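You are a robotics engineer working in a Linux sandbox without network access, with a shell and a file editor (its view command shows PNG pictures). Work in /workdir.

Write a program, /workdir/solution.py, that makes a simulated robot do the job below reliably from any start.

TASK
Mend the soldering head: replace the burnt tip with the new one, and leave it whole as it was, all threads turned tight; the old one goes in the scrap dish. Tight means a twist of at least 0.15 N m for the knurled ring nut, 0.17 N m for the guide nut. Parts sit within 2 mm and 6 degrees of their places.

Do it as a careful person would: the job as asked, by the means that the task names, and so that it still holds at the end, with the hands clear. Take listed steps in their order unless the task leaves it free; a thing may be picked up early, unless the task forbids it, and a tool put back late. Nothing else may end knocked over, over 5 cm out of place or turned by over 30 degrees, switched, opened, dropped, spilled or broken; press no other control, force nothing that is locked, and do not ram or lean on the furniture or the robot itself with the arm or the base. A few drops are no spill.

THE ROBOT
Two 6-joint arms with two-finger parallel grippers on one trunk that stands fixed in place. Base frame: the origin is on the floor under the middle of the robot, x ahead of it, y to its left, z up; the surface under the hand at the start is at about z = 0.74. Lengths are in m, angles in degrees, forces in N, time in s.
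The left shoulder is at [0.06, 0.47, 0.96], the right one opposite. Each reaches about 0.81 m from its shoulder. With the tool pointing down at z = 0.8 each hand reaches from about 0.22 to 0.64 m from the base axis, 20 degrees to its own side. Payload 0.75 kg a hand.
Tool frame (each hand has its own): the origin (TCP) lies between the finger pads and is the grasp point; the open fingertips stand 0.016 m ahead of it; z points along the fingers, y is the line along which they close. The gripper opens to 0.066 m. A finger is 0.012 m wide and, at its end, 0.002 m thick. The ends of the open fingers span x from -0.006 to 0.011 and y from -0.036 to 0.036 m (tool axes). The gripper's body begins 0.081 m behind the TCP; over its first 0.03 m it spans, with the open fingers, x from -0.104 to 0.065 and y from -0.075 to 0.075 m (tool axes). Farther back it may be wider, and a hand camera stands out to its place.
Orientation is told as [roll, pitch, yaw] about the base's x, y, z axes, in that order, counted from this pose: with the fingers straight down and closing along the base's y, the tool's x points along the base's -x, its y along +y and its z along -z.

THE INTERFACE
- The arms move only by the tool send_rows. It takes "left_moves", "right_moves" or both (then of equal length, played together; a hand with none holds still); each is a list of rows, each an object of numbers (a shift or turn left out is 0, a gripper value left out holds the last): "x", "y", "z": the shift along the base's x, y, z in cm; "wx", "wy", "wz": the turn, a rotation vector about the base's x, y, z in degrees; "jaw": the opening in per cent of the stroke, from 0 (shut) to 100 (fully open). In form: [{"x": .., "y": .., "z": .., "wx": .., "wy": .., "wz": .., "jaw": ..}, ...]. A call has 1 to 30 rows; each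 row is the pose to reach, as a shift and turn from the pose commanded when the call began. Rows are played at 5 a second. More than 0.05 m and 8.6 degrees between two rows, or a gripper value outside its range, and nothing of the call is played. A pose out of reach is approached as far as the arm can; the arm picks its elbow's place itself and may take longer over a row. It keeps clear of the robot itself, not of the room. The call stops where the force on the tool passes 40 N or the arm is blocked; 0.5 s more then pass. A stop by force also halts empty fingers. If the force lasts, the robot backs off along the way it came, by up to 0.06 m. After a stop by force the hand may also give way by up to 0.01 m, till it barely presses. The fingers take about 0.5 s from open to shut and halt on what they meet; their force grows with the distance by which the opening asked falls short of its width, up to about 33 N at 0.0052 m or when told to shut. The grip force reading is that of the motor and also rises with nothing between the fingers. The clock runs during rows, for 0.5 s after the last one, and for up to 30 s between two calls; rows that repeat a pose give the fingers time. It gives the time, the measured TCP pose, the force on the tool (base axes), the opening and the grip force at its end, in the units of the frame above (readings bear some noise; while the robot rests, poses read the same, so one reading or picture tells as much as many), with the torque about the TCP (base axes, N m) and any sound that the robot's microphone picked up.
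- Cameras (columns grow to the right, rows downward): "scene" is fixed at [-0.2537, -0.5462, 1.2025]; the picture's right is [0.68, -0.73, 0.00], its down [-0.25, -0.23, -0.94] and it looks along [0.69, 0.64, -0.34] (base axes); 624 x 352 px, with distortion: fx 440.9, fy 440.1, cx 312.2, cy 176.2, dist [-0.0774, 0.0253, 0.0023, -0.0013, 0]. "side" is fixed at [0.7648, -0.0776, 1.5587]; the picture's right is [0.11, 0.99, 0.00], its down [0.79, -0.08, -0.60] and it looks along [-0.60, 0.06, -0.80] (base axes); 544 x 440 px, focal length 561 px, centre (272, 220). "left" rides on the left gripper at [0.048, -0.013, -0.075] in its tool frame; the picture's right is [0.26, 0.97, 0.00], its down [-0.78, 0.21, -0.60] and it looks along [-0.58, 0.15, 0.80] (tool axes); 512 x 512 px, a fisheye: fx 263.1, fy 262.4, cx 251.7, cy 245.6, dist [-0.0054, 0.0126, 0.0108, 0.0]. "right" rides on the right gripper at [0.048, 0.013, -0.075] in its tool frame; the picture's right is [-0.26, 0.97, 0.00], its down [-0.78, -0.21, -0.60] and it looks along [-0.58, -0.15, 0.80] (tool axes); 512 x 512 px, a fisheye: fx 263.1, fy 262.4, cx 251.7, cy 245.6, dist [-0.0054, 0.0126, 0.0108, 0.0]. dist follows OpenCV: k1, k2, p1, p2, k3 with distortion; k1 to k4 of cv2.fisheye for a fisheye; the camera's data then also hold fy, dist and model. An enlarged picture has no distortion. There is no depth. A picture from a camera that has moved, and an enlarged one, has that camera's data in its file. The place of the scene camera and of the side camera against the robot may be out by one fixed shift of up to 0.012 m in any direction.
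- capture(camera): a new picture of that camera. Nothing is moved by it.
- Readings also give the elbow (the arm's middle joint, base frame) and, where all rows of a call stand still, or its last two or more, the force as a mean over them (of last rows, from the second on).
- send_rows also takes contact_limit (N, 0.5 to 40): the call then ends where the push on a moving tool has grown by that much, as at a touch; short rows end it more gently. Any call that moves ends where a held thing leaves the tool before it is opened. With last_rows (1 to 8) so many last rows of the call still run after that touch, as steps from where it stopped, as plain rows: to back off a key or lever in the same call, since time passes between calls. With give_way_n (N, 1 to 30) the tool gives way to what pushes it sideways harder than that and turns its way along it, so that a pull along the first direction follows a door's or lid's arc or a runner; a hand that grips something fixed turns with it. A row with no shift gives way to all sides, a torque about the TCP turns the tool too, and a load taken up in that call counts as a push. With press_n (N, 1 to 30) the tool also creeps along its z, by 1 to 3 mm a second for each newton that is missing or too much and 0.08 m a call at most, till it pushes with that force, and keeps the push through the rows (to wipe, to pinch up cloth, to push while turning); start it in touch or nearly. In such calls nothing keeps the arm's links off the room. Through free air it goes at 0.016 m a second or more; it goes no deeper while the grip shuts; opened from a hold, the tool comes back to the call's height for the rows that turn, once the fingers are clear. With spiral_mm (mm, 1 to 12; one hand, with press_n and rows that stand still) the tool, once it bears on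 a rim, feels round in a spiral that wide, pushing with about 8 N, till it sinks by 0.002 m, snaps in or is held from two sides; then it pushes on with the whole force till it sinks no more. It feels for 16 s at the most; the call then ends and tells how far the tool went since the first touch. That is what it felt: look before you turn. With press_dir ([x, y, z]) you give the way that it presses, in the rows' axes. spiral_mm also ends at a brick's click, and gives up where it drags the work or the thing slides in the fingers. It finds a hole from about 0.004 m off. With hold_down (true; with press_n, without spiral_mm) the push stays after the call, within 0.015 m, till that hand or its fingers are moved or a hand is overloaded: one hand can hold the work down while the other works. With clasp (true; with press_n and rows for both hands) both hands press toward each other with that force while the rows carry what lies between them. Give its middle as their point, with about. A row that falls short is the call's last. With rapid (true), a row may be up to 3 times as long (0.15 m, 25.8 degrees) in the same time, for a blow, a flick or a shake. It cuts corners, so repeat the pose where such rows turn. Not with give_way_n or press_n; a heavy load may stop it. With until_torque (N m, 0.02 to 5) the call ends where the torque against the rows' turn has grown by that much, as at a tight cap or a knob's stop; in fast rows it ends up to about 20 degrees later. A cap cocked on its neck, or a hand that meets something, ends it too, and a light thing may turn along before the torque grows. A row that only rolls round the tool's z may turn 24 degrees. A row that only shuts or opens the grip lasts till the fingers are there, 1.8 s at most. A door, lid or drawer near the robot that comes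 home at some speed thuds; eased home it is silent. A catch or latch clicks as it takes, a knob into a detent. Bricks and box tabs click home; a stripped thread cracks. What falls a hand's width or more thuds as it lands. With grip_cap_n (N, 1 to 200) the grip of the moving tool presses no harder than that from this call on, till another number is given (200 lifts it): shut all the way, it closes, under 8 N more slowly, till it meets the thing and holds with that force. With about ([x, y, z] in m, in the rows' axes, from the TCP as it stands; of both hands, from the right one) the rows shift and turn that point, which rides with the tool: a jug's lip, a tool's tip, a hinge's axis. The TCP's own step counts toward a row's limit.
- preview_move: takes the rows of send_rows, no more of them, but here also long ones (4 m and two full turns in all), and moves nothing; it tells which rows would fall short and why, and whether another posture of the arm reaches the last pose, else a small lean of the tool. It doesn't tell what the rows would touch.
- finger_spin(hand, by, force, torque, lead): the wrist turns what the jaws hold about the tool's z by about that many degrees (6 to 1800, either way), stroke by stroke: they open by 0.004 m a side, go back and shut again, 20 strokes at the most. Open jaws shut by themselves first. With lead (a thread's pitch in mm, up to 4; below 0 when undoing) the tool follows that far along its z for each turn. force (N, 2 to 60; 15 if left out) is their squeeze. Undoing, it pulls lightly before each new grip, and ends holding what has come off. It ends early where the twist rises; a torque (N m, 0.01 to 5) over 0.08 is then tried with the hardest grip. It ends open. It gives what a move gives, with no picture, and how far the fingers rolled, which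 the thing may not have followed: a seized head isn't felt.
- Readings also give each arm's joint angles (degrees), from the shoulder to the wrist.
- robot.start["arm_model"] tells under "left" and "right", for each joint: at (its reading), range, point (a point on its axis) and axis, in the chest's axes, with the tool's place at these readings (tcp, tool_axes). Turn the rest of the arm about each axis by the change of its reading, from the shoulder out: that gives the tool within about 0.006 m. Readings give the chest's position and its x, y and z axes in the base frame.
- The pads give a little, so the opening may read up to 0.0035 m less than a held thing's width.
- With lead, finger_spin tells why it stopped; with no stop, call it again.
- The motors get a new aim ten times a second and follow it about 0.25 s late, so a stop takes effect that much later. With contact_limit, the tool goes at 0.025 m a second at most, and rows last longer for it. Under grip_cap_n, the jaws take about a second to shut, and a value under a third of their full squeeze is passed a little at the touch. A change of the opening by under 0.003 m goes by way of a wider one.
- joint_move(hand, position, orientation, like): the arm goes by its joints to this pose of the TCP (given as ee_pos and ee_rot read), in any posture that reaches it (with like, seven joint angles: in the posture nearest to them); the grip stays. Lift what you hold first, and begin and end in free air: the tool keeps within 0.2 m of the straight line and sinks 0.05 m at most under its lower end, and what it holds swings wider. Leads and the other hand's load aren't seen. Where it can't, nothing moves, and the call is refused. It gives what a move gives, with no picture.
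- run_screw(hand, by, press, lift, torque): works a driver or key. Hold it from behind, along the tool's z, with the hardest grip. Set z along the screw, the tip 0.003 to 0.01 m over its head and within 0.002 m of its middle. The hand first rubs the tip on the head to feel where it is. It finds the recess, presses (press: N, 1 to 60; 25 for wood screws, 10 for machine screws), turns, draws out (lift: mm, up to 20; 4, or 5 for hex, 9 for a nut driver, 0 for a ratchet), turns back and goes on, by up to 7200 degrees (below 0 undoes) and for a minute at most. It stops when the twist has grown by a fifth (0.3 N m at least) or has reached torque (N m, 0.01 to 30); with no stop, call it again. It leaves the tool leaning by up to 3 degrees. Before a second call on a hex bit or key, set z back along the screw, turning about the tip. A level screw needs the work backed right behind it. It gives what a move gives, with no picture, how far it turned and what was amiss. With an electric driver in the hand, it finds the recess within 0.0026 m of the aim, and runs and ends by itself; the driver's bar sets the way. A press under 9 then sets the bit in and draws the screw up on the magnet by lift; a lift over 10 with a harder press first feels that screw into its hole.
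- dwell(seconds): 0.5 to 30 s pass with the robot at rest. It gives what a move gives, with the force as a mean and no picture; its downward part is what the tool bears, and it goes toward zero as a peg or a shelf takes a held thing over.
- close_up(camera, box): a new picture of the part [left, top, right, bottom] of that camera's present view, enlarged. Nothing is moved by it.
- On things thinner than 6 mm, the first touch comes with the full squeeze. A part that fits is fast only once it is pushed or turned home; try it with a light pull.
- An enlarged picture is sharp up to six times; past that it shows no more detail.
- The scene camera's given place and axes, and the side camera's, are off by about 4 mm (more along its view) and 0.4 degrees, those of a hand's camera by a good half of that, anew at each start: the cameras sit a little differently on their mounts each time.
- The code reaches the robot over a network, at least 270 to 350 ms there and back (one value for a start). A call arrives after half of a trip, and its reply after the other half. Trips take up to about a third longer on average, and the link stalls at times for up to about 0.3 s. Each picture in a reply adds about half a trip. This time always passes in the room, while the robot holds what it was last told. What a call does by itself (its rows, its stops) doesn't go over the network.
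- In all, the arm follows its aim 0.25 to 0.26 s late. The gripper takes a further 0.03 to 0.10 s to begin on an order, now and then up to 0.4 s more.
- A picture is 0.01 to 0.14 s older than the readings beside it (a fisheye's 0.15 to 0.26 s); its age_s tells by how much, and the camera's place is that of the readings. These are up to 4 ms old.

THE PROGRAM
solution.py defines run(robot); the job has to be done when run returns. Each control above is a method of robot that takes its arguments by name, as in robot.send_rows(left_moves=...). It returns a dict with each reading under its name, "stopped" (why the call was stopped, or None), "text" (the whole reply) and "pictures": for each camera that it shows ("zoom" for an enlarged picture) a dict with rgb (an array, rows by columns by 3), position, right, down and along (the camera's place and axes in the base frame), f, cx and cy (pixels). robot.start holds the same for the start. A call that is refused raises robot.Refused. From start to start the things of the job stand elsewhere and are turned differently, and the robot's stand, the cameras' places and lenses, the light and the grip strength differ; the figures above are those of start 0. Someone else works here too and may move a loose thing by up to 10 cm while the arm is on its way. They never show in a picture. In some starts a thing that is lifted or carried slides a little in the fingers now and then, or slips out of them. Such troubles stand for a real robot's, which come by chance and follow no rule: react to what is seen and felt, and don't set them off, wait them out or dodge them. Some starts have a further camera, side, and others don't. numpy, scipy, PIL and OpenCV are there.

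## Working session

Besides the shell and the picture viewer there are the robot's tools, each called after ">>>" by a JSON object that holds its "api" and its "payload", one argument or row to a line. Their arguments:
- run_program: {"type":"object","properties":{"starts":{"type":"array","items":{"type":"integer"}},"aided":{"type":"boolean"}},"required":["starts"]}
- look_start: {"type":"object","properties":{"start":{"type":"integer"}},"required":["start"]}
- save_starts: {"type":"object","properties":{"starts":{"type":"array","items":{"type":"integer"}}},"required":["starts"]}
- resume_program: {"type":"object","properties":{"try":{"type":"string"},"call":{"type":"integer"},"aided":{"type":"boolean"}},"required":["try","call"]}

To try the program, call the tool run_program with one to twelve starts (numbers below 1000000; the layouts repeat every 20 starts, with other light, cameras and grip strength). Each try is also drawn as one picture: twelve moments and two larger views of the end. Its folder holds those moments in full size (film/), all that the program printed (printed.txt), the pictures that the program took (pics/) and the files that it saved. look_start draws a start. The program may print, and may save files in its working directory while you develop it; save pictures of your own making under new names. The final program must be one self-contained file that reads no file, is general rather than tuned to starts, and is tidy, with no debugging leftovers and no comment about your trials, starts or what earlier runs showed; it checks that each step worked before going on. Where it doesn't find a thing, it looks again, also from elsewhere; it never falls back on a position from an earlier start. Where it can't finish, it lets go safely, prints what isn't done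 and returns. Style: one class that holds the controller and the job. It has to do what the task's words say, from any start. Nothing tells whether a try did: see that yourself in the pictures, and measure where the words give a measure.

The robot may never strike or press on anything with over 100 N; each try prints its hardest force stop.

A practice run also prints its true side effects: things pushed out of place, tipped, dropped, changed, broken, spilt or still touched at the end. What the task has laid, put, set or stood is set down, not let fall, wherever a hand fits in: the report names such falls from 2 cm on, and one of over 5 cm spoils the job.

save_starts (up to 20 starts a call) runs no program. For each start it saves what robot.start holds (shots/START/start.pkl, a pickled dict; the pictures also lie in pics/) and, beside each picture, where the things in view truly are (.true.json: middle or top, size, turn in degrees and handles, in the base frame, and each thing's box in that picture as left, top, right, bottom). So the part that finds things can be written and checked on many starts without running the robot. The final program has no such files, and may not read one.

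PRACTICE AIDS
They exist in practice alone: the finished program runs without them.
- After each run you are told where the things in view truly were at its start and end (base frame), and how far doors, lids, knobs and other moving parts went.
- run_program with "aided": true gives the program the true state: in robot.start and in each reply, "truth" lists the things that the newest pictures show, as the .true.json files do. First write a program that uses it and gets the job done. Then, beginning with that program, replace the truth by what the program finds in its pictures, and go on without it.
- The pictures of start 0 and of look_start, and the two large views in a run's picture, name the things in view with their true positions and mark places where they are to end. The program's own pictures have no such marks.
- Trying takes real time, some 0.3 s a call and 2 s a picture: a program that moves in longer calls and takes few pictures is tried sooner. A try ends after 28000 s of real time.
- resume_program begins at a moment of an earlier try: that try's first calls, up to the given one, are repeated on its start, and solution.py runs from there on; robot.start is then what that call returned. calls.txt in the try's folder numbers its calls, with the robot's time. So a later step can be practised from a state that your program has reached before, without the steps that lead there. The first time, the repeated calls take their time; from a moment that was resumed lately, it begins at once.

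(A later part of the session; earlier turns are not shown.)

```bash
cd /workdir; cat src/vision.py; cat dev.py; cat build.py full.py chaos.py chaos2.py lg.sh
```

```text
# ---------------------------------------------------------------- pictures

def view_of(picture):
    """A picture with its lens; points are given to it in the camera's own axes."""
    rgb = np.asarray(picture["rgb"], np.float32)
    axes = np.array([picture["right"], picture["down"], picture["along"]], float).T
    told = pose(np.array(picture["position"]) * 1000, Rotation.from_matrix(axes).as_matrix())
    return Record(rgb=rgb, smooth=cv2.GaussianBlur(rgb, (0, 0), 0.7), told=told, maps={},
                  of_interest=np.ones(rgb.shape[:2], np.uint8),
                  grain=0.7 if picture.get("model") else 1.0,
                  size=np.array(rgb.shape[1::-1]), model=picture.get("model"), dist=picture.get("dist"),
                  focal=np.array([picture["f"], picture.get("fy", picture["f"])]),
                  centre=np.array([picture["cx"], picture["cy"]]) - 0.5)


def project(view, points):
    """Pixels of points in camera axes; what lies behind the lens goes far outside."""
    points = np.asarray(points, float)
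    flat, depth = points[..., :2], points[..., 2:]
    k = view.dist
    if view.model == "fisheye":
        radius = np.maximum(np.linalg.norm(flat, axis=-1, keepdims=True), 1e-9)
        angle = np.arctan2(radius, depth)
        a2 = angle * angle
        plane = flat / radius * angle * (1 + a2 * (k[0] + a2 * (k[1] + a2 * (k[2] + a2 * k[3]))))
    else:
        plane = flat / np.maximum(depth, 1e-3)
    return np.clip(plane * view.focal + view.centre, -1e4, 1e4)


def in_picture(view, pixels, margin=3):
    """Which pixels lie in the usable part of a picture."""
    good = ((pixels > margin) & (pixels < view.size - 1 - margin)).all(-1)
    if view.model == "fisheye":
        good &= np.linalg.norm(pixels - view.centre, axis=-1) < 1.02 * view.focal[0]
    return good


def in_sight(view, points, others):
    """Indices of the points, in camera axes, that are in the picture and behind none of the (pose, solids) pairs."""
    keep = np.flatnonzero(in_picture(view, project(view, points)))
    for place, solids in others:
        into = inverse(place)
        keep = keep[~hidden(apply(into, points[keep]), into[:3, 3], solids)]
    return keep


def outline(view, place, solids, others=(), spacing=4.0):
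    """Visible edge points of solids whose frame has the pose `place` in camera axes.

    `others` are (pose, solids) pairs of things that may stand in front of them.
    """
    eye = inverse(place)[:3, 3]
    lines = lines_of(solids, eye)
    span = lines[:, 1] - lines[:, 0]
    near = unit(lines - eye)
    seen = np.linalg.norm(near[:, 1] - near[:, 0], axis=1) * view.focal[0] / spacing
    marks = np.r_[0, np.cumsum(np.minimum(seen, 300))]
    steps = np.arange(0.5, marks[-1])
    line = np.searchsorted(marks, steps) - 1
    share = (steps - marks[line]) / (marks[line + 1] - marks[line])
    points = lines[line, 0] + span[line] * share[:, None]
    keep = in_sight(view, apply(place, points), [(place, solids), *others])
    points, line = points[keep], line[keep]
    pixels, tangents = project(view, apply(place, points)), unit(span[line])
    along = unit(project(view, apply(place, points + 0.1 * tangents)) - pixels)
    return Record(points=points, tangents=tangents, pixels=pixels, normals=along[:, ::-1] * [1, -1])


def thinned(edge, most=120):
    few = slice(None, None, 1 + len(edge.points) // most)
    return Record(**{name: values[few] for name, values in vars(edge).items()})


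def find_edges(view, edge, reach, count=4):
    """For each outline point, the offsets and strengths of the best picture edges across it."""
    offsets = np.arange(-reach - 1.0, reach + 1.01, 0.5)
    across = edge.pixels[:, None] + offsets[None, :, None] * edge.normals[:, None]
    along = (edge.normals[:, ::-1] * [1, -1])[:, None]
    colours = sum(cv2.remap(view.smooth, (across + side * along).astype(np.float32), None, cv2.INTER_CUBIC,
                            borderMode=cv2.BORDER_REPLICATE) for side in (-1.3, 0, 1.3)) / 3
    slope = np.linalg.norm(colours[:, 2:] - colours[:, :-2], axis=2) / math.sqrt(3)
    before, middle, after = slope[:, :-2], slope[:, 1:-1], slope[:, 2:]
    peaks = np.where((middle >= before) & (middle > after) & in_picture(view, across[:, 2:-2], 1), middle, 0)
    fine = offsets[2:-2] + 0.25 * (after - before) / np.maximum(2 * middle - before - after, 1e-3)
    best = np.argsort(-peaks, axis=1)[:, :count]
    return np.take_along_axis(fine, best, 1), np.take_along_axis(peaks, best, 1)


def match(misses, strengths, blur):
    """Expected miss and trust of each outline point, given the picture edges near it."""
    vote = np.minimum(np.maximum(strengths - 1.5, 0), 14) * np.exp(-0.5 * (misses / blur) ** 2)
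    total = vote.sum(1)
    return (vote * misses).sum(1) / np.maximum(total, 1e-9), total / (total + 3.0)


def fit_pose(view, start, expected, doubt, body, others):
    """Pose in camera axes, near `start`, at which a body's outline lies on the picture's edges.

    `doubt` is the covariance of the body's shift and turn, in its own axes, around `expected`.
    """
    place, stiffness = start, np.linalg.inv(doubt)
    nudges = np.r_[np.zeros((1, 6)), np.eye(6) * 0.01]
    for blur in (2.5, 1.5, 1.0, view.grain, view.grain):
        edge = outline(view, place, body.solids, others, max(3.0, 1.5 * blur))
        if len(edge.points) < 8:
            return Record(place=place, agreement=0.0, points=len(edge.points), doubt=doubt)
        offsets, strengths = find_edges(view, edge, math.ceil(2.5 * blur))
        for _ in range(4):
            moved = np.array([((project(view, apply(near, edge.points)) - edge.pixels) * edge.normals).sum(1)
                              for near in stepped(place, nudges, body.middle)])
            slopes = (moved[1:] - moved[0]).T / 0.01
            miss, trust = match(offsets - moved[0][:, None], strengths, blur)
            weighted = slopes.T * trust / (4 * blur ** 2)
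            information = stiffness + weighted @ slopes
            step = np.linalg.solve(information, weighted @ miss - stiffness @ offset(expected, place, body.middle))
            place = place @ about(body.middle, step[3:], step[:3])
    return Record(place=place, agreement=np.mean(trust * (np.abs(miss) < 1.2 * blur)), points=len(miss),
                  doubt=np.linalg.inv(information))


def edge_maps(view, blur):
    """For eight directions, how much edge of that direction lies near each pixel."""
    if not view.maps:
        dx = cv2.Sobel(view.smooth, cv2.CV_32F, 1, 0) / 8
        dy = cv2.Sobel(view.smooth, cv2.CV_32F, 0, 1) / 8
        xx, yy, xy = (dx * dx).mean(2), (dy * dy).mean(2), (dx * dy).mean(2)
        strength = np.clip((np.sqrt(xx + yy) - 2.0) / 5.0, 0, 1) * view.of_interest
        doubled = np.arctan2(2 * xy, xx - yy)
        fits = (np.maximum(np.cos(doubled - np.float32(k * np.pi / 4)), 0) for k in range(8))
        view.maps[0] = [strength * (fit * fit * fit - 0.21) for fit in fits]
    if blur not in view.maps:
        view.maps[blur] = np.array([cv2.GaussianBlur(sharp, (0, 0), blur) for sharp in view.maps[0]])
    return view.maps[blur]


def overlook(view, things):
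    """Keeps the outlines of known things, (pose, solids) pairs, out of a view's edge maps."""
    for place, solids in things:
        for u, v in outline(view, place, solids, things, 3).pixels:
            cv2.circle(view.of_interest, (round(u), round(v)), 3, 0, -1)


def edge_scores(view, blur, places, edge):
    """How well edge points agree with the picture for each of many poses in camera axes."""
    maps, scores = edge_maps(view, blur), []
    for chunk in np.array_split(places, 1 + len(places) * len(edge.points) // 100000):
        turns = chunk[:, :3, :3].transpose(0, 2, 1)
        spots = edge.points @ turns + chunk[:, None, :3, 3]
        pixels = project(view, spots)
        along = project(view, spots + edge.tangents @ turns) - pixels
        direction = np.rint(np.arctan2(-along[..., 0], along[..., 1]) * 8 / np.pi).astype(int) % 8
        at = np.rint(np.clip(pixels, 0, view.size - 1)).astype(int)
        scores.append((maps[direction, at[..., 1], at[..., 0]] * in_picture(view, pixels)).sum(1))
    return np.concatenate(scores)


def track(view, expected, doubt, body, others):
    """Finds a body near its expected pose: by trying poses within the doubt, then by fitting."""
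    edge = outline(view, expected, body.solids, others, 6)
    if len(edge.points) < 6:
        return Record(place=expected, agreement=0.0, points=0, doubt=doubt)
    edge = thinned(edge)
    root = np.linalg.cholesky(doubt).T
    shifts = [project(view, apply(near, edge.points)) - edge.pixels for near in stepped(expected, root, body.middle)]
    spread = math.sqrt(np.square((shifts * edge.normals).sum(2)).sum(0).mean())
    random, best, scale = np.random.default_rng(0), np.zeros((1, 6)), 1.3
    while spread * scale > 2.5:
        count = 2500 if spread * scale > 8 else 600
        tried = np.r_[best, best[random.integers(len(best), size=count)] + scale * random.normal(size=(count, 6))]
        blur = 5 if spread * scale > 16 else 3 if spread * scale > 6 else 2
        scores = edge_scores(view, blur, stepped(expected, tried @ root, body.middle), edge)
        scores -= 0.01 * scores.max() * np.square(tried).sum(1)
        best, scale = tried[np.argsort(-scores)[:8]], scale * 0.35
    start = stepped(expected, best[:1] @ root, body.middle)[0]
    return fit_pose(view, start, expected, doubt, body, others)


def search(view, back, places, tile, step, spread, body, others):
    """Fits, the best first, of a body that lies near one of the places, each standing for a level square tile.

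    `back` leads from the axes of the places, in which the body's `spread` is told, to those of the camera.
    """
    across = np.arange(-tile / 2, tile / 2, step) + step / 2
    shifts = np.array([back @ pose(shift) for shift in lattice(across, across)])
    found = []
    for place in places:
        edge = outline(view, back @ place, body.solids, others, 6)
        if len(edge.points) > 10:
            few = thinned(edge)
            scores = edge_scores(view, 3, shifts @ place, few) * math.sqrt(len(edge.points)) / len(few.points)
            into = adjoint(pose(turn=place[:3, :3].T))
            found.append((scores.max(), shifts[scores.argmax()] @ place, into @ np.diag(np.square(spread)) @ into.T))
    found.sort(key=lambda candidate: -candidate[0])
    fits = [track(view, place, doubt, body, others) for _, place, doubt in found[:8]]
    return sorted(fits, key=lambda fit: -fit.agreement * fit.points ** 0.25)


def looks_red(view, pixels):
    at = np.rint(np.clip(pixels, 0, view.size - 1)).astype(int)
    red, green, blue = np.moveaxis(view.smooth[at[..., 1], at[..., 0]], -1, 0)
    return (red - 2 * green + blue > 0.13 * (red + green + blue)) & (red > 1.25 * blue + 10) & in_picture(view, pixels)


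def red_patch(view, back, around, reach=320, step=2):
    """Pose and sides of the largest red rectangle on the level plane through a point."""
    across = np.arange(-reach, reach, step)
    mask = looks_red(view, project(view, apply(back, around + lattice(across, across))).reshape(len(across), -1, 2))
    mask = cv2.morphologyEx(mask.astype(np.uint8), cv2.MORPH_OPEN, np.ones((2, 2), np.uint8))
    contours = cv2.findContours(mask, cv2.RETR_EXTERNAL, cv2.CHAIN_APPROX_SIMPLE)[0]
    if not contours:
        return None
    middle, sides, angle = cv2.minAreaRect(max(contours, key=cv2.contourArea))
    place = pose(around + np.r_[np.array(middle) * step - reach, 0], (angle + 90 * (sides[0] < sides[1])) * EZ)
    return Record(place=place, sides=np.sort(sides)[::-1] * step)
import pickle,os,time,glob,traceback
np.set_printoptions(linewidth=200,suppress=True,precision=2)
COLS=[(0,255,0),(0,0,255),(255,0,255),(0,255,255),(255,255,0),(0,128,255),(255,255,255)]
def draw(view,items,scale=1):
    im=cv2.resize(np.clip(view.rgb,0,255).astype(np.uint8)[:,:,::-1],None,fx=scale,fy=scale,interpolation=cv2.INTER_CUBIC)
    for (place,solids,others),col in zip(items,COLS*5):
        e=outline(view,place,solids,others,7)
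        for u in e.pixels: cv2.circle(im,tuple(int(x) for x in np.rint(((u+0.5)*scale-0.5)*16)),9,col,-1,cv2.LINE_AA,4)
    return im
LOG=open('log.txt','w',buffering=1)
def log(*a):print(*a,file=LOG)
class Spy:
    def __init__(s,robot,n=0): s.r=robot;s.n=n;s.start=robot.start;s.Refused=robot.Refused;s.truth={};s.last=robot.start;s.note(robot.start)
    def note(s,r):
        for t in r.get('truth') or []:
            if 'centre' in t:s.truth[t['name']]=dict(t,n=s.n)
    def __getattr__(s,k):
        f=getattr(s.r,k)
        def g(**a):
            s.n+=1;r=f(**a);s.note(r)
            if 't' in r:s.last=r
            if r.get('stopped'):log('  STOP',s.n,k,r['stopped'])
            if 'spiral_mm' in a:log('  SPIRAL',s.n,r['text'][:400].replace('\n',' | '))
            for l in r['text'].split('\n'):
                if 'sound' in l.lower() or 'heard' in l.lower():log('  SOUND',s.n,l)
            return r
        return g
MODELS={'board':'BOARD','stand':'STAND','guide nut':'GUIDE_NUT','wire guide':'GUIDE','ring nut':'RING_NUT','sleeve':'SLEEVE','burnt tip':'TIP','new tip':'TIP','scrap dish':'DISH'}
TRUE={'stand':'service stand','ring nut':'knurled ring nut','sleeve':'tip sleeve','board':'brown kit board'}
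class Dev(SolderingHeadRepair):
    pictures=True;stop_at=99;first=0
    def __init__(s,robot):
        super().__init__(Spy(robot));s.shown=None
    @classmethod
    def resume(cls,robot,path):
        s=cls.__new__(cls);d,n=pickle.load(open(path,'rb'));vars(s).update(d);s.robot=Spy(robot,n);s.shown=None
        fresh=SolderingHeadRepair(Record(start=pickle.load(open('/workdir/shots/0/start.pkl','rb'))))
        for f,g in zip(s.frames,fresh.frames):
            if f.name in MODELS:vars(f).update({k:v for k,v in vars(g).items() if k not in('parent','place')})
        if s.ring_nut.parent is s.stand and path.endswith('state_5.pkl'):s.attach(s.ring_nut,s.sleeve)
        return s
    def mark(s,name):
        s.flush();s.sense(s.robot.dwell(seconds=0.5))
        pickle.dump(({k:v for k,v in vars(s).items() if k not in('robot','shown')},s.robot.n),open(f'state_{name}.pkl','wb'));log('MARK',name,s.robot.n,'t',s.robot.last['t'],'wall',time.strftime('%X'))
    def attempt(s,name,step):
        k=([n for n,_ in s.steps()]+[name]).index(name)
        if k<s.first:return True
        if s.stop_at<=k<13:return False
        if 0<k<13:s.mark(k)
        log('=====',k,name)
        def logged():
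            try:step()
            except Exception as e:
                log('!!!!! TROUBLE',s.robot.n,repr(e),[f'{f.name}:{f.lineno}' for f in traceback.extract_tb(e.__traceback__)][1:]);raise
        ok=super().attempt(name,logged);s.flush();return ok
    def tr(s,f):
        t=s.robot.truth.get(TRUE.get(f.name,f.name));b=s.robot.truth.get('brown kit board')
        if t is None or b is None:return ''
        o=np.array(b['centre'])*[1000,1000,0]+[0,20,0]
        return f"TRUE[{t['n']}] {np.array(t['centre'])*1000-o} yaw {t['yaw']} tilt {t['tilt']}"
    def est(s,f):
        p=inverse(s.where(s.board))@s.where(f);return f"{apply(p,getattr(f,'height',0)/2*EZ)} z {p[:2,2]*57.3} yaw {heading_of(p):.1f}"
    def flush(s):
        if s.shown and s.pictures:
            view,n,th,poses,tag=s.shown
            cv2.imwrite(f'd{n:04d}_{tag}.jpg',draw(view,[(p,so,[t for t in th if t[0] is not p]) for p,so in th]),[1,88])
            pickle.dump(dict(view={k:(cv2.imencode('.png',v.astype(np.uint8))[1] if k=='rgb' else v) for k,v in vars(view).items() if k not in('arm','maps','smooth','fit','of_interest')},poses=poses,gaps={a.name:a.gap for a in s.arms},arm=view.arm.name,truth=dict(s.robot.truth)),open(f'v{n:04d}.pkl','wb'))
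        s.shown=None
    def keep(s,view,tag):
        if s.shown and s.shown[0] is not view:s.flush()
        b=inverse(s.where(view.arm.camera))
        s.shown=(view,view.n,s.in_the_way(view,None),{f.name:b@s.where(f) for f in s.frames},tag)
    def noted(s,arm,picture):
        v=super().noted(arm,picture);v.n=s.robot.n if s.robot.n else 9000+s.arms.index(arm);s.keep(v,arm.name[0]+('w' if v.model else 'z'));return v
    def observe(s,view,body,*a,**k):
        t=time.process_time();p=inverse(s.where(view.arm.camera))@s.where(body)
        ok=super().observe(view,body,*a,**k);f=view.fit
        log(f'{s.robot.n:4d} obs {view.arm.name[0]}{"w" if view.model else "z"} {body.name:10s}','ok ' if ok else 'NO ','ag %.2f n %d sur %.1f'%(f.agreement,f.points,f.surprise),offset(p,f.place,body.middle),'%.1fs'%(time.process_time()-t),*((s.est(body),s.tr(body)) if not body.large and not body.chain else ()))
        s.keep(view,view.arm.name[0]+('w' if view.model else 'z'));return ok
    def state(s,arm,tag=''):
        h=inverse(s.where(s.board))@s.where(arm);log(f'{s.robot.n:4d} {tag:8s} {arm.name[0]} tcp',h[:3,3],'z',h[:2,2]*57.3,'hd %.1f gap %.1f'%(wrap(heading_of(h)+180),arm.gap),'F',arm.force,'M',arm.torque,'q',np.round(arm.joints),'g',s.robot.last.get(arm.name+'_gripper_force'))
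    def settle(s,arm,goal,across,point=(0,0,10),height=1.6):
        n=s.robot.n;m=s.miss(arm,goal,point);super().settle(arm,goal,across,point,height);log(f'{s.robot.n:4d} settle {across} calls {s.robot.n-n}',m,'->',s.miss(arm,goal,point))
    def glide(s,arm,goal,speed=100.0,gap=None,free=True):
        z=s.where(arm)[2,3];super().glide(arm,goal,speed,gap,free)
        if not free or speed!=30 or goal[2,3]>z+8:s.state(arm,'glide');log('        miss',s.miss(arm,s.leant(arm,goal),(0,0,10))[:3])
    def follow(s,arm,path,gap=None,free=True):
        s.fol=(free,path[-1].copy(),arm.lags.copy())
        try:super().follow(arm,path,gap,free)
        finally:s.fol=None
    def send(s,arm,aims,gaps=None,**o):
        q,a=arm.joints.copy(),arm.aim.copy()
        try:return super().send(arm,aims,gaps,**o)
        finally:
            if getattr(s,'fol',None):
                with open('lag.pkl','ab') as f:pickle.dump(dict(n=s.robot.n,arm=arm.name,q0=q,a0=a,aims=np.array(aims),q=arm.joints,fol=s.fol,load=arm.load and arm.load.name,F=arm.force),f)
    def sweep(s,arm,*a,**k):super().sweep(arm,*a,**k);s.state(arm,'sweep')
    def set_gap(s,arm,*a):super().set_gap(arm,*a);s.state(arm,'gap')
    def twist(s,arm):
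        t=super().twist(arm);log(f'{s.robot.n:4d} twist %.3f roll %.1f aim %.1f'%(t,arm.joints[5],arm.aim[5]));return t
    def takes(s,part,place):
        t=time.process_time();r=super().takes(part,place);log('TAKES',part.name,len(r),'%.1fs'%(time.process_time()-t));return r
    def take(s,part,arm,grip):
        g=s.where(part)@grip;log('PLAN',part.name,arm.name,'lean %.0f tool %.0f side %.0f'%(lean_of(grip),lean_of(g),57.3*g[2,1]));super().take(part,arm,grip)
    def put(s,arm,site,spot):
        log('PLAN put',site.frame.name,spot[:3,3],'tilt %.0f tool %.0f'%(tilt_of(spot),lean_of(s.where(site.frame)@spot@inverse(arm.load.place))));super().put(arm,site,spot)
    def plan_turning(s,nut,way):
        r=super().plan_turning(nut,way);log('PLAN turn',nut.name,r[0].name,'lean %.1f hd %.0f'%(lean_of(r[1]),heading_of(r[1])));return r
    def find_again(s,thing):
        log('FIND',s.robot.n,thing.name)
        try:super().find_again(thing)
        except Exception as e:log('!!!!! TROUBLE',s.robot.n,repr(e));raise
        log('FOUND',s.robot.n,thing.name,thing.parent.name,s.est(thing),'tilt %.0f'%tilt_of(thing.place),s.tr(thing))
_search=search
def search(view,back,places,tile,*a):
    t=time.process_time();f=_search(view,back,places,tile,*a)
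    log('search %.1fs'%(time.process_time()-t),*['%.2f/%d%s t%.0f'%(x.agreement,x.points,np.round((inverse(back)@x.place)[:3,3]),tilt_of(inverse(back)@x.place)) for x in f[:4]]);return f
import sys
parts=['geom','vision','kin','kit','consts','ctrl','job']
s=''.join(open(f'/workdir/src/{p}.py').read() for p in parts)
open('/workdir/core.py','w').write(s)
if len(sys.argv)>1: s+='\n'+open('/workdir/dev.py').read()+'\n'+open(sys.argv[1]).read()
else: s+=open('/workdir/src/main.py').read()
open('/workdir/solution.py','w').write(s)
def run(robot):
    s=Dev(robot);s.run();s.flush()
class Chaos(Dev):
    P=dict(lift=0.12,hover=0.22,high=0.05);MOST=4
    def __init__(s,robot):
        super().__init__(robot);s.rng=np.random.default_rng(int(abs(robot.start['left_ee_pos'][0]*1e4+robot.start['right_ee_pos'][1]*1e7))+SEED);s.drops=0
    def maybe(s,arm,phase):
        if arm.load and s.drops<s.MOST and s.rng.random()<s.P[phase]:
            s.drops+=1;p=arm.load;log('DROP',s.robot.n,p.name,phase,s.est(p));print('DROP',p.name,phase);arm.load=None
            s.set_gap(arm,min(p.width+14,40));s.sense(s.robot.dwell(seconds=1));arm.load=p;s.lose(arm)
    def take(s,part,arm,grip):super().take(part,arm,grip);s.maybe(arm,'lift')
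    def line_up(s,arm,goal,site):s.maybe(arm,'hover');super().line_up(arm,goal,site)
    def sweep(s,arm,goal):super().sweep(arm,goal);s.maybe(arm,'high')
SEED=1
def run(robot):
    s=Chaos(robot);s.run();s.flush()
class Chaos(Dev):
    crosswise=False
    def __init__(s,robot):
        super().__init__(robot);s.rng=np.random.default_rng(int(abs(robot.start['left_ee_pos'][0]*1e4+robot.start['right_ee_pos'][1]*1e7))+SEED);s.done=set()
        s.chosen=set(s.rng.choice(['new tip','sleeve','wire guide','guide nut','burnt tip'],2,replace=False,p=[.25,.25,.25,.17,.08]))
    def lay(s,part):
        if part.name in s.done or part.name not in s.chosen:return
        s.done.add(part.name);place=s.where(part)
        grips=[s.grip_on(part,h,l,part.shifts[0]) for h in((0,180) if part.headings else(0,)) for l in range(-60,61,6)]
        starts=[place] if part.headings else spun(place)
        ways=[(a,g,*s.easiest(a,part,g,starts,part.ledges[0]+8)) for a in s.arms for g in grips]
        takes=[Record(arm=a,grip=g,cost=c,start=st) for a,g,c,st in ways if c<math.inf]
        for _ in range(60):
            xy=np.array([s.rng.uniform(-90,70),s.rng.uniform(-250,230)]);pl=resting(xy,s.floor_under(xy),s.rng.uniform(0,360),part.falls[0])
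            pts=apply(pl,lattice((0,),(-12,32,66) if part.headings else(0,),np.linspace(0,58 if part.headings else part.height,5)))
            if s.room_for(part,pts,(s.stand,s.dish,*s.parts))<22 or any(abs(s.floor_under(p)-s.floor_under(xy))>1 for p in pts):continue
            site=Record(frame=s.board,places=[pl] if part.headings else spun(pl@pose(-part.middle),(0,180)),ledges=(),across=2.0,play=6,entry=9*(len(s.with_rider(part))-1))
            if not part.headings:site.places=spun(pl,(0,180))
            take=s.best_take(part,takes,site)
            if take:break
        else:
            log('LAY none',part.name);return
        log('LAY',s.robot.n,part.name,xy,heading_of(pl@pose(turn=-90*EY)));print('LAY',part.name)
        s.spin(part,take.start);s.take(part,take.arm,take.grip)
        spot=s.easiest(take.arm,part,inverse(part.place),[s.where(s.board)@p for p in site.places],site.entry+4)[1]
        s.put(take.arm,site,inverse(s.where(s.board))@(spot if spot is not None else s.where(s.board)@site.places[0]))
        log('LAID',s.robot.n,part.name)
        raise Trouble('laid down',part)
    def fit(s,part):s.lay(part);super().fit(part)
    def scrap(s,part):s.shelve(s.sleeve);s.lay(part);super().scrap(part)
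SEED=1
def run(robot):
    s=Chaos(robot);s.run();s.flush()
#!/bin/bash
# lg.sh run start from to : log without the kit observations
awk -v a="$3" -v b="$4" '/^=====/{k=$2} k>=a&&k<=b' runs/$1_start$2/log.txt | grep -v "obs .w board      ok" | grep -v "obs .w stand      ok" | grep -v "^PLAN.*xx" | cut -c1-${W:-200} | sed 's/  */ /g'
```

```bash
cd /workdir; ls runs | tail -14; cat runs/034_start89/printed.txt | head -30; ./lg.sh 034 89 3 3 | head -70
```

```text
033_start77
033_start78
034_start80
034_start81
034_start82
034_start83
034_start84
034_start86
034_start88
034_start89
034_start91
034_start94
034_start96
034_start98
LAY burnt tip
scrap the burnt tip: laid down
scrap the burnt tip: the burnt tip is not seen where it was set down
fit the wire guide: the wire guide does not go on
fit the wire guide: the wire guide does not go on
fit the wire guide: the wire guide does not go on
fit the wire guide: the wire guide does not go on
fit the wire guide: the wire guide does not go on
fit the wire guide: the wire guide does not go on
Not done: fit the wire guide; fit the guide nut; tighten the guide nut
===== 3 take off the wire guide
TAKES wire guide 26 0.1s
PLAN wire guide left lean 0 tool 0 side 0
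 80 glide l tcp [-57.8 143.21 942.12] z [ 0.54 -0.85] hd -45.3 gap 31.9 F [ 1.6 -0.7 0.3] M [0.13 0.04 0. ] q [ 39. 6. 105. -0. 69. -13.] g 0.0
 miss [ 0.5 -0.22 -1.23]
 81 sweep l tcp [ -1.82 -55.22 938.97] z [-0.37 0.26] hd -89.2 gap 31.9 F [-4.8 5.8 -2.1] M [-0.11 -0.03 -0.03] q [ 51. 47. 40. -0. 96. -44.] g 0.1
 83 glide l tcp [ -2.35 -55.09 904.11] z [-0.12 0.16] hd -89.1 gap 31.9 F [ 3.2 -3.6 0.4] M [ 0.02 0.07 -0.01] q [ 52. 46. 47. -0. 88. -44.] g 0.0
 miss [ 0.9 -0.77 2.89]
 85 obs lz wire guide ok ag 0.56 n 603 sur 2.9 [ 0.34 -0.01 0.1 0.22 -0.16 0.78] 0.1s [ -0.9 -71.82 865.01] z [0. 0.] yaw 0.9 TRUE[85] [ -1. -44. 878.] yaw -88.0 tilt 0
 85 settle 1.5 calls 0 [ 0.42 -1.32 0.09 -0.19 -0.1 -0.12] -> [ 0.42 -1.32 0.09 -0.19 -0.1 -0.12]
 86 glide l tcp [ -1.03 -56.01 868.03] z [-0.11 0.15] hd -89.0 gap 31.9 F [-1.3 1.1 -0.1] M [-0.03 0.06 0.02] q [ 52. 48. 51. -0. 83. -44.] g 0.0
 miss [-0.09 0.17 -0.02]
 86 settle 0.6 calls 0 [-0.09 0.17 -0.02 -0.15 -0.11 -0.12] -> [-0.09 0.17 -0.02 -0.15 -0.11 -0.12]
 87 gap l tcp [ -1.54 -56.52 868.03] z [-0.11 0.15] hd -89.1 gap 17.5 F [-0.9 0.2 -0.2] M [-0.01 0.04 -0.02] q [ 52. 48. 51. -0. 83. -44.] g 33.1
 88 glide l tcp [ -2.68 -56.09 874.77] z [-0.47 0.58] hd -89.1 gap 17.5 F [-1. 1.3 -1.4] M [-0.07 0.01 0.01] q [ 52. 48. 50. -0. 85. -44.] g 33.4
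 miss [ 1.19 -0.52 5.26]
 89 glide l tcp [ -2.13 -56.32 891.17] z [-0.46 0.68] hd -89.1 gap 17.5 F [ 6.8 -8.2 -0.9] M [0.08 0.12 0. ] q [ 52. 48. 47. -0. 88. -44.] g 33.0
 miss [ 0.65 -0.3 6.86]
PLAN put board [ 0. 150. 750.8] tilt 0 tool 0
 90 glide l tcp [ -2.34 -56.65 953.31] z [ 0.16 -0.18] hd -89.2 gap 17.5 F [ 5.5 -5.9 2.4] M [0.12 0.07 0.04] q [ 52. 47. 37. -0. 98. -44.] g 32.7
 miss [0.12 0.46 0.83]
 91 sweep l tcp [ 0.24 164.04 956.9 ] z [ 0.46 -0.26] hd -90.2 gap 17.5 F [ 1.2 -0.2 -0.6] M [-0.04 -0.12 0. ] q [ 32. 12. 95. -0. 75. -65.] g 33.1
 93 glide l tcp [ 2.04 164.92 782.45] z [ 0.25 -0.09] hd -89.8 gap 17.5 F [ 2.4 -1.2 -0.9] M [0.07 0.09 0.04] q [ 32. 29. 106. -0. 47. -64.] g 33.4
 miss [-2.5 0.49 -1.58]
 95 obs lz wire guide ok ag 0.61 n 666 sur 1.8 [-0.2 -0.82 0.07 -0. -0.37 0.6 ] 0.1s [ 2.89 149.4 779.57] z [-0.61 0.14] yaw 0.7 TRUE[95] [ 3. 176. 792.] yaw -89.0 tilt 1
 96 settle 2.0 calls 1 [-3.06 0.68 -7.77 0.16 0.61 -0.7 ] -> [-1.36 1.13 -1.18 0.17 0.28 -0.01]
 97 glide l tcp [ 1.3 165.43 770.78] z [-0.09 -0.03] hd -90.6 gap 17.5 F [-0.9 0.5 0.6] M [-0.02 -0.03 0.04] q [ 32. 30. 106. -0. 45. -65.] g 33.2
 miss [-1.35 0.6 -1.72]
 98 gap l tcp [ 0.51 165.95 771.05] z [-0.39 0.02] hd -90.7 gap 32.3 F [-1.7 0.5 -0.6] M [-0.03 -0.14 0. ] q [ 32. 30. 106. -0. 46. -66.] g 0.0
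 99 glide l tcp [ 1.5 165.82 807.95] z [-0.1 -0.04] hd -90.6 gap 32.3 F [-1. -0.1 -0.5] M [-0.05 -0.04 -0.01] q [ 32. 26. 105. -0. 51. -65.] g 0.1
 miss [-1.04 0.15 -1.9 ]
 101 obs lz wire guide ok ag 0.70 n 518 sur 0.6 [ 0.1 0.32 -0.37 0.13 -0.07 -0.18] 0.1s [ 1.48 149.81 767.64] z [-0.05 -0.1 ] yaw -0.3 TRUE[101] [ 2. 177. 781.] yaw -90.0 tilt 0
MARK 4 102 t 234.1 wall 05:12:46
```

```bash
cd /workdir; for s in 80 81 82 83 84 86 88 91 94 96 98; do echo "--- $s"; cat runs/034_start$s/printed.txt | cut -c1-200 | head -24; done
```

```text
--- 80
scrap the burnt tip: the burnt tip is not seen where it was set down
LAY sleeve
fit the sleeve and the ring nut: the sleeve does not go on
fit the sleeve and the ring nut: the right hand cannot reach [351.  34. 951.]
fit the sleeve and the ring nut: row 1 steps farther than a row can; nothing moved
fit the sleeve and the ring nut: row 1 steps farther than a row can; nothing moved
fit the sleeve and the ring nut: row 1 steps farther than a row can; nothing moved
fit the sleeve and the ring nut: row 1 steps farther than a row can; nothing moved
set down the sleeve: row 1 steps farther than a row can; nothing moved
set down the sleeve: row 1 steps farther than a row can; nothing moved
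set down the sleeve: row 1 steps farther than a row can; nothing moved
set down the sleeve: row 1 steps farther than a row can; nothing moved
set down the sleeve: row 1 steps farther than a row can; nothing moved
set down the sleeve: row 1 steps farther than a row can; nothing moved
Not done: fit the sleeve and the ring nut; tighten the ring nut; fit the wire guide; fit the guide nut; tighten the guide nut
--- 81
LAY sleeve
fit the sleeve and the ring nut: laid down
tighten the ring nut: the ring nut is not where it was
tighten the ring nut: the ring nut is not where it was
tighten the ring nut: the ring nut is not where it was
tighten the ring nut: the ring nut is not where it was
tighten the ring nut: the ring nut is not where it was
tighten the ring nut: the ring nut is not where it was
Not done: tighten the ring nut; fit the wire guide; fit the guide nut; tighten the guide nut
--- 82
LAY guide nut
fit the guide nut: row 4 steps farther than a row can; nothing moved
fit the guide nut: the fingers did not close on the guide nut
fit the guide nut: row 4 steps farther than a row can; nothing moved
fit the guide nut: the fingers did not close on the guide nut
fit the guide nut: row 4 steps farther than a row can; nothing moved
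fit the guide nut: row 4 steps farther than a row can; nothing moved
Not done: fit the guide nut; tighten the guide nut
--- 83
take off the sleeve and the ring nut: the burnt tip came along in the sleeve
LAY sleeve
fit the sleeve and the ring nut: laid down
fit the sleeve and the ring nut: the sleeve is not where it was
fit the sleeve and the ring nut: the sleeve is not where it was
fit the sleeve and the ring nut: the sleeve is not where it was
fit the sleeve and the ring nut: the left arm was stopped in row 5 (left hand): the force on the tool passed its limit at 42 N (the readings are from after the stop); the commanded pose is now the mea
fit the sleeve and the ring nut: the sleeve is not seen where it was set down
Not done: fit the sleeve and the ring nut; tighten the ring nut; fit the wire guide; fit the guide nut; tighten the guide nut
--- 84
LAY sleeve
fit the sleeve and the ring nut: laid down
fit the sleeve and the ring nut: the sleeve is not where it was
fit the sleeve and the ring nut: the sleeve is not where it was
tighten the ring nut: the ring nut is not where it was
tighten the ring nut: the ring nut is not where it was
tighten the ring nut: the ring nut is not where it was
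fit the wire guide: the wire guide is not where it was
The head is whole again with its new tip.
--- 86
LAY sleeve
fit the sleeve and the ring nut: laid down
fit the sleeve and the ring nut: the sleeve is not where it was
fit the sleeve and the ring nut: the sleeve is not where it was
fit the sleeve and the ring nut: the sleeve is not where it was
fit the sleeve and the ring nut: the sleeve is not where it was
fit the sleeve and the ring nut: the sleeve is not where it was
Not done: fit the sleeve and the ring nut; tighten the ring nut; fit the wire guide; fit the guide nut; tighten the guide nut
--- 88
take off the sleeve and the ring nut: the burnt tip came along in the sleeve
take off the sleeve and the ring nut: the burnt tip came along in the sleeve
LAY guide nut
fit the guide nut: the fingers did not close on the guide nut
fit the guide nut: the fingers did not close on the guide nut
fit the guide nut: row 9 steps farther than a row can; nothing moved
fit the guide nut: row 1 steps farther than a row can; nothing moved
fit the guide nut: row 1 steps farther than a row can; nothing moved
fit the guide nut: row 1 steps farther than a row can; nothing moved
take the hand away: row 1 steps farther than a row can; nothing moved
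take the hand away: row 1 steps farther than a row can; nothing moved
take the hand away: row 1 steps farther than a row can; nothing moved
take the hand away: row 1 steps farther than a row can; nothing moved
take the hand away: row 1 steps farther than a row can; nothing moved
take the hand away: row 1 steps farther than a row can; nothing moved
Not done: fit the guide nut; tighten the guide nut
--- 91
LAY sleeve
fit the sleeve and the ring nut: laid down
fit the sleeve and the ring nut: the sleeve was not found
fit the sleeve and the ring nut: the sleeve was not found
Not done: fit the sleeve and the ring nut; tighten the ring nut; fit the wire guide; fit the guide nut; tighten the guide nut
--- 94
LAY guide nut
fit the guide nut: laid down
The head is whole again with its new tip.
--- 96
The head is whole again with its new tip.
--- 98
LAY new tip
fit the new tip: the new tip does not go on
fit the new tip: the left hand cannot reach [ 204.  193. 1018.]
fit the new tip: the left hand cannot reach [ 204.  193. 1018.]
fit the new tip: the left hand cannot reach [ 204.  193. 1018.]
fit the new tip: the left hand cannot reach [ 204.  193. 1018.]
fit the new tip: the left hand cannot reach [ 204.  193. 1018.]
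set down the new tip: the left hand cannot reach [ 204.  193. 1018.]
set down the new tip: the left hand cannot reach [ 204.  193. 1018.]
set down the new tip: the left hand cannot reach [ 204.  193. 1018.]
set down the new tip: the left hand cannot reach [ 204.  193. 1018.]
set down the new tip: the left hand cannot reach [ 204.  193. 1018.]
set down the new tip: the left hand cannot reach [ 204.  193. 1018.]
take the hand away: the left hand cannot reach [ 205.  194. 1017.]
take the hand away: the left hand cannot reach [ 205.  194. 1017.]
take the hand away: the left hand cannot reach [ 205.  194. 1017.]
take the hand away: the left hand cannot reach [ 205.  194. 1017.]
take the hand away: the left hand cannot reach [ 205.  194. 1017.]
take the hand away: the left hand cannot reach [ 205.  194. 1017.]
Not done: fit the new tip; fit the sleeve and the ring nut; tighten the ring nut; fit the wire guide; fit the guide nut; tighten the guide nut
```

```bash
cd /workdir; W=230 ./lg.sh 034 89 10 10 | head -80
```

```text
===== 10 fit the wire guide
LAY none wire guide
TAKES wire guide 27 0.2s
PLAN wire guide left lean 0 tool 0 side 0
 350 glide l tcp [ -2.73 -0.08 941.34] z [ 0.2 -0.18] hd 31.5 gap 34.2 F [ 3.2 -4. 0.8] M [ 0.14 0.1 -0.03] q [48. 33. 64. -0. 85. 73.] g 0.1
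 miss [ 0.3 -0.25 -0.06]
 351 sweep l tcp [ 0.59 166.2 943.14] z [0.39 0.04] hd -90.2 gap 34.2 F [-2. 1.8 -1.2] M [-0.02 -0.12 0.03] q [ 32. 13. 96. -1. 73. -65.] g 0.1
 353 glide l tcp [ 0.62 166.1 811.62] z [ 0.2 -0.04] hd -90.4 gap 32.3 F [-1. -0.6 -1.1] M [-0.02 0. 0.03] q [ 32. 25. 106. -0. 51. -65.] g 0.0
 miss [ 0.93 -0.35 -1.93]
 355 obs lz wire guide ok ag 0.63 n 612 sur 0.6 [ 0.07 0.03 0.12 0.16 -0.14 -0.05] 0.1s [ 1.55 149.74 767.69] z [-0.11 -0.18] yaw -0.3 TRUE[355] [ 2. 177. 781.] yaw -90.0 tilt 0
 355 settle 1.5 calls 0 [ 0.65 -0.95 -4.72 0.18 0.06 0.1 ] -> [ 0.65 -0.95 -4.72 0.18 0.06 0.1 ]
 356 glide l tcp [ 1.74 165.78 770.49] z [0.21 0.14] hd -90.4 gap 32.3 F [-1.6 0.8 -0.1] M [-0.1 -0.1 0.01] q [ 32. 30. 106. -1. 45. -65.] g 0.0
 miss [-0.13 -0.04 0.26]
 356 settle 0.6 calls 0 [-0.13 -0.04 0.26 0.04 0.1 0.13] -> [-0.13 -0.04 0.26 0.04 0.1 0.13]
 357 gap l tcp [ 1.93 165.37 770.6 ] z [0.31 0.13] hd -90.4 gap 17.5 F [1.1 0.2 0.8] M [0.09 0.12 0.02] q [ 32. 30. 106. -1. 45. -65.] g 33.1
 358 glide l tcp [ 3.7 164.05 783.78] z [ 0.49 -0. ] hd -90.4 gap 17.5 F [ 3.1 -1.6 -1. ] M [0.03 0.11 0. ] q [ 32. 29. 106. -1. 47. -65.] g 32.9
 miss [-1.79 1.37 -1.19]
 359 glide l tcp [ 2.38 164.82 799.96] z [ 0.48 -0.01] hd -90.3 gap 17.5 F [ 1.4 -0.3 -2.9] M [0. 0.05 0. ] q [ 32. 27. 106. -1. 49. -65.] g 33.1
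 miss [-0.48 0.57 0.64]
PLAN put stand [ -0. -70. 848.] tilt 0 tool 0
 360 glide l tcp [ 2.15 164.39 954.8 ] z [0.26 0.05] hd -90.4 gap 17.5 F [ 2.2 -1. -0.5] M [0.03 0.11 0. ] q [ 32. 12. 94. -1. 75. -65.] g 33.3
 miss [ 0.27 0.42 -0.66]
 361 sweep l tcp [ -2.24 -54.71 952.92] z [-0.15 0.21] hd -88.9 gap 17.5 F [-4.2 5.7 -2.3] M [-0.1 -0.05 0. ] q [ 52. 47. 38. -0. 98. -44.] g 33.0
 363 glide l tcp [ -0.53 -55.74 899.19] z [ 0.12 -0.02] hd -88.4 gap 17.5 F [ 0.7 -1.2 -0.4] M [0.02 0.07 0.03] q [ 52. 46. 48. -0. 87. -43.] g 33.2
 miss [-0.2 0.99 0.72]
 365 obs lz wire guide NO ag 0.36 n 616 sur 2.8 [-0.53 0.91 -1.53 1.27 1.26 -0.74] 0.1s [ 0.26 -70.92 896.43] z [ 0.16 -0.1 ] yaw 1.8 TRUE[365] [ 0. -44. 904.] yaw -88.0 tilt 2
 366 obs lz wire guide ok ag 0.55 n 603 sur 1.3 [ 0.31 -0.13 -5.18 1.44 1.24 0.31] 0.2s [ 0.54 -71. 891.29] z [ 1.4 -1.5] yaw 2.1 TRUE[366] [ 0. -44. 904.] yaw -88.0 tilt 2
 368 glide l tcp [ -1.81 -54.3 897.35] z [ 1.27 -1.3 ] hd -88.7 gap 17.5 F [ 1.8 -0.6 -1.1] M [-0.05 0.05 -0.04] q [ 52. 44. 53. -1. 83. -44.] g 33.2
 miss [ 0.76 -0.13 1.32]
 371 settle 0.45 calls 5 [-0.67 0.23 -0.3 -1.52 -1.38 -0.44] -> [-0.22 -0.38 0.66 -0.2 0.17 0.06]
 372 glide l tcp [ -0.48 -54.1 890.97] z [ 1.36 -1.51] hd -88.8 gap 17.5 F [-3.2 4.2 -0.2] M [-0.17 -0.03 -0.01] q [ 51. 44. 54. -0. 82. -44.] g 32.8
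 miss [-0.59 -0.28 -3.31]
 373 glide l tcp [ -0.77 -53.93 881.19] z [ 1.65 -1.64] hd -89.0 gap 17.5 F [-5. 5.9 7.3] M [ 0.04 0.03 -0.06] q [ 52. 44. 56. -1. 80. -44.] g 32.7
 miss [-0.35 -0.43 -7.53]
 SPIRAL 375 t: 783.4 | left_ee_pos: [0.4041, 0.0419, 0.8804] | left_ee_rot: [0.4, -0.7, -97.7] | left_contact_force: [-2.3, -1.8, 5.6] | left_mean force: [-2.58, 1.15, 5.55] | left_wrist_torque: [0.05, 0.16, -0.09] | left_finger_
 377 glide l tcp [ 0.13 -53.25 916.9 ] z [ 1.34 -2.52] hd -91.3 gap 17.5 F [ 1.5 -3. -0.2] M [-0.05 -0.01 -0.01] q [ 51. 43. 52. 0. 84. -47.] g 33.7
 miss [-0.06 0.18 -0.35]
!!!!! TROUBLE 377 Trouble('the wire guide does not go on') ['<lambda>:1580', 'fit:1775', 'fit:1459', 'carry:1407', 'put:1734', 'put:1370']
PLAN put stand [ 0. -70. 848.] tilt 0 tool 2
 378 glide l tcp [ -0.16 -52.75 958.19] z [ 1.35 -2.43] hd -91.3 gap 17.5 F [ 1.9 -1.9 -0.7] M [-0.04 0. -0.01] q [ 51. 42. 45. 0. 92. -47.] g 32.9
 miss [ 0.29 -0.52 0.6 ]
 379 sweep l tcp [ -0.93 -53.84 960.48] z [ 1.46 -1.42] hd -88.7 gap 17.5 F [-2.4 3.5 -2. ] M [-0.04 -0.1 0. ] q [ 52. 43. 42. -1. 94. -44.] g 32.9
 381 glide l tcp [ -1.45 -54.48 904.8 ] z [ 1.15 -1.35] hd -88.6 gap 17.5 F [-0.2 -0.1 -1.1] M [-0.03 0.07 -0.01] q [ 52. 44. 52. -0. 84. -44.] g 33.4
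 miss [ 0.6 0.11 -0.13]
 383 obs lz wire guide NO ag 0.21 n 649 sur 2.4 [-0.17 0.54 0.48 0.46 0.91 0.26] 0.1s [ -0.26 -70.2 897.24] z [ 0.23 -0.04] yaw 1.8 TRUE[383] [ 0. -35. 904.] yaw -90.0 tilt 25
 384 obs lz wire guide NO ag 0.40 n 586 sur 3.2 [ -0.11 7.02 7.03 -17.63 0.72 0.11] 0.2s [ -0.25 -70.1 897.25] z [ 0.22 -0.03] yaw 1.8 TRUE[384] [ 0. -35. 904.] yaw -90.0 tilt 25
 393 settle 0.45 calls 9 [-0.04 -0.18 -6.25 -0.04 -0.22 0. ] -> [ 0.39 0.17 -0.68 0.03 0.1 -0.02]
 394 glide l tcp [ -1.26 -54.21 887.6 ] z [ 1.33 -1.24] hd -88.4 gap 17.5 F [ 0.9 -1.3 1.8] M [0.07 0.13 0.01] q [ 52. 45. 54. -1. 81. -43.] g 32.9
 miss [ 0.33 -0.17 0.07]
 395 glide l tcp [ 5.34 -49.69 879.44] z [ 1.83 -1.47] hd -88.3 gap 17.5 F [1. 2. 9.3] M [ 0.08 0.16 -0.04] q [ 51. 45. 56. -1. 79. -44.] g 32.9
 miss [-6.4 -4.57 -5.78]
 SPIRAL 397 t: 829.6 | left_ee_pos: [0.4081, 0.0483, 0.8757] | left_ee_rot: [1.2, 0.0, -95.0] | left_contact_force: [2.6, 0.0, 4.3] | left_mean force: [1.63, 2.5, 6.19] | left_wrist_torque: [-0.05, -0.13, -0.02] | left_finger_gap
 399 glide l tcp [ 3.03 -45.98 910.16] z [ 1.74 -1.36] hd -88.5 gap 17.5 F [ 0.5 0.6 -2.3] M [-0.04 -0.02 0.02] q [ 51. 42. 54. -1. 83. -44.] g 33.9
 miss [ 0.27 -0.38 2.1 ]
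!!!!! TROUBLE 399 Trouble('the wire guide does not go on') ['<lambda>:1580', 'fit:1775', 'fit:1459', 'carry:1407', 'put:1734', 'put:1370']
PLAN put stand [ 0. -70. 848.] tilt 0 tool 2
 400 glide l tcp [ 2.65 -45.58 958.16] z [ 1.65 -1.26] hd -88.5 gap 17.5 F [-0.8 0.9 -1.4] M [0.06 0.06 0. ] q [ 51. 42. 46. -1. 92. -44.] g 32.6
 miss [ 0.39 -0.42 0.81]
 401 sweep l tcp [ -2.18 -55.79 958.46] z [ 1.5 -1.56] hd -88.6 gap 17.5 F [ 4.5 -5.7 1.7] M [0.08 0.08 0. ] q [ 52. 43. 43. -1. 93. -43.] g 33.0
 403 glide l tcp [ -1.83 -55.25 904.15] z [ 1.48 -1.51] hd -88.6 gap 17.5 F [ 5.3 -6.4 -0.2] M [0.08 0.14 0. ] q [ 52. 44. 53. -1. 83. -43.] g 33.0
 miss [1.02 1.03 0.51]
 405 obs lz wire guide NO ag 0.38 n 610 sur 4.3 [ -0.09 7.07 9.9 -18.35 -2.02 1.63] 0.2s [ -0.68 -70.84 896.4 ] z [-0.02 0.01] yaw 1.9 TRUE[405] [ -1. -31. 899.] yaw -90.0 tilt 40
 406 obs lz wire guide NO ag 0.38 n 607 sur 3.2 [ -0.09 7.08 9.88 -18.27 -2.06 1.6 ] 0.2s [ -0.78 -70.74 896.4 ] z [-0.02 0.01] yaw 1.9 TRUE[406] [ -1. -31. 899.] yaw -90.0 tilt 40
 413 settle 0.45 calls 7 [ 0.57 0.38 -5.4 0.01 0.02 0.06] -> [ 0.16 0.1 -0.65 -0.05 -0.13 0.31]
 414 glide l tcp [ -0.84 -54.56 890.83] z [ 1.37 -1.49] hd -88.5 gap 17.5 F [-4. 4.6 -2.3] M [-0.15 -0.07 0.01] q [ 52. 44. 54. -0. 81. -43.] g 32.8
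 miss [ 0.02 0.14 -3.17]
 415 glide l tcp [ 2.92 -51.75 880.87] z [ 1.77 -1.71] hd -88.1 gap 17.5 F [-2.8 4.7 1.8] M [0.08 0.09 0. ] q [ 51. 44. 56. -1. 79. -43.] g 32.9
 miss [-3.85 -2.59 -7.21]
 SPIRAL 417 t: 873.3 | left_ee_pos: [0.4036, 0.0461, 0.8765] | left_ee_rot: [0.8, 0.3, -96.9] | left_contact_force: [-1.6, 3.9, 2.6] | left_mean force: [0.71, 3.21, 6.24] | left_wrist_torque: [0.07, -0.02, 0.0] | left_finger_gap:
 419 glide l tcp [ -0.31 -48.75 913.47] z [ 1.8 -1.36] hd -90.3 gap 17.5 F [-2.3 2.7 -2.3] M [-0.09 -0.05 -0.01] q [ 51. 42. 54. -1. 84. -45.] g 33.1
 miss [ 0.32 -0.12 -1.14]
!!!!! TROUBLE 419 Trouble('the wire guide does not go on') ['<lambda>:1580', 'fit:1775', 'fit:1459', 'carry:1407', 'put:1734', 'put:1370']
PLAN put stand [ 0. -70. 848.] tilt 0 tool 2
 420 glide l tcp [ -0.46 -48.37 958.76] z [ 1.72 -1.24] hd -90.4 gap 17.5 F [-2.7 3.6 -3.9] M [-0.12 -0.05 0.02] q [ 51. 42. 45. -1. 92. -46.] g 33.1
 miss [ 0.17 -0.4 0.25]
 421 sweep l tcp [ -0.93 -54.15 962.26] z [ 1.57 -1.51] hd -88.6 gap 17.5 F [-3.5 3.5 -1.6] M [-0.09 -0.03 -0.02] q [ 52. 43. 42. -1. 94. -43.] g 33.1
 423 glide l tcp [ -1.37 -53.81 906.28] z [ 1.54 -1.59] hd -88.3 gap 17.5 F [-4.1 5.5 -1.7] M [-0.12 -0.05 0.01] q [ 52. 43. 53. -1. 83. -43.] g 32.7
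 miss [ 0.65 -0.71 -1.62]
 425 obs lz wire guide NO ag 0.34 n 541 sur 2.8 [ -0.01 7.62 13.38 -20.79 0.79 -0.15] 0.2s [ 0.01 -69.54 898.97] z [-0.13 0.15] yaw 2.2 TRUE[425] [ -2. -30. 901.] yaw -90.0 tilt 41
 426 obs lz wire guide NO ag 0.38 n 529 sur 3.0 [ -0.39 7.01 12.54 -21.66 -3.3 0.69] 0.2s [ 0.02 -69.55 899.08] z [-0.14 0.16] yaw 2.2 TRUE[426] [ -2. -30. 901.] yaw -90.0 tilt 41
```

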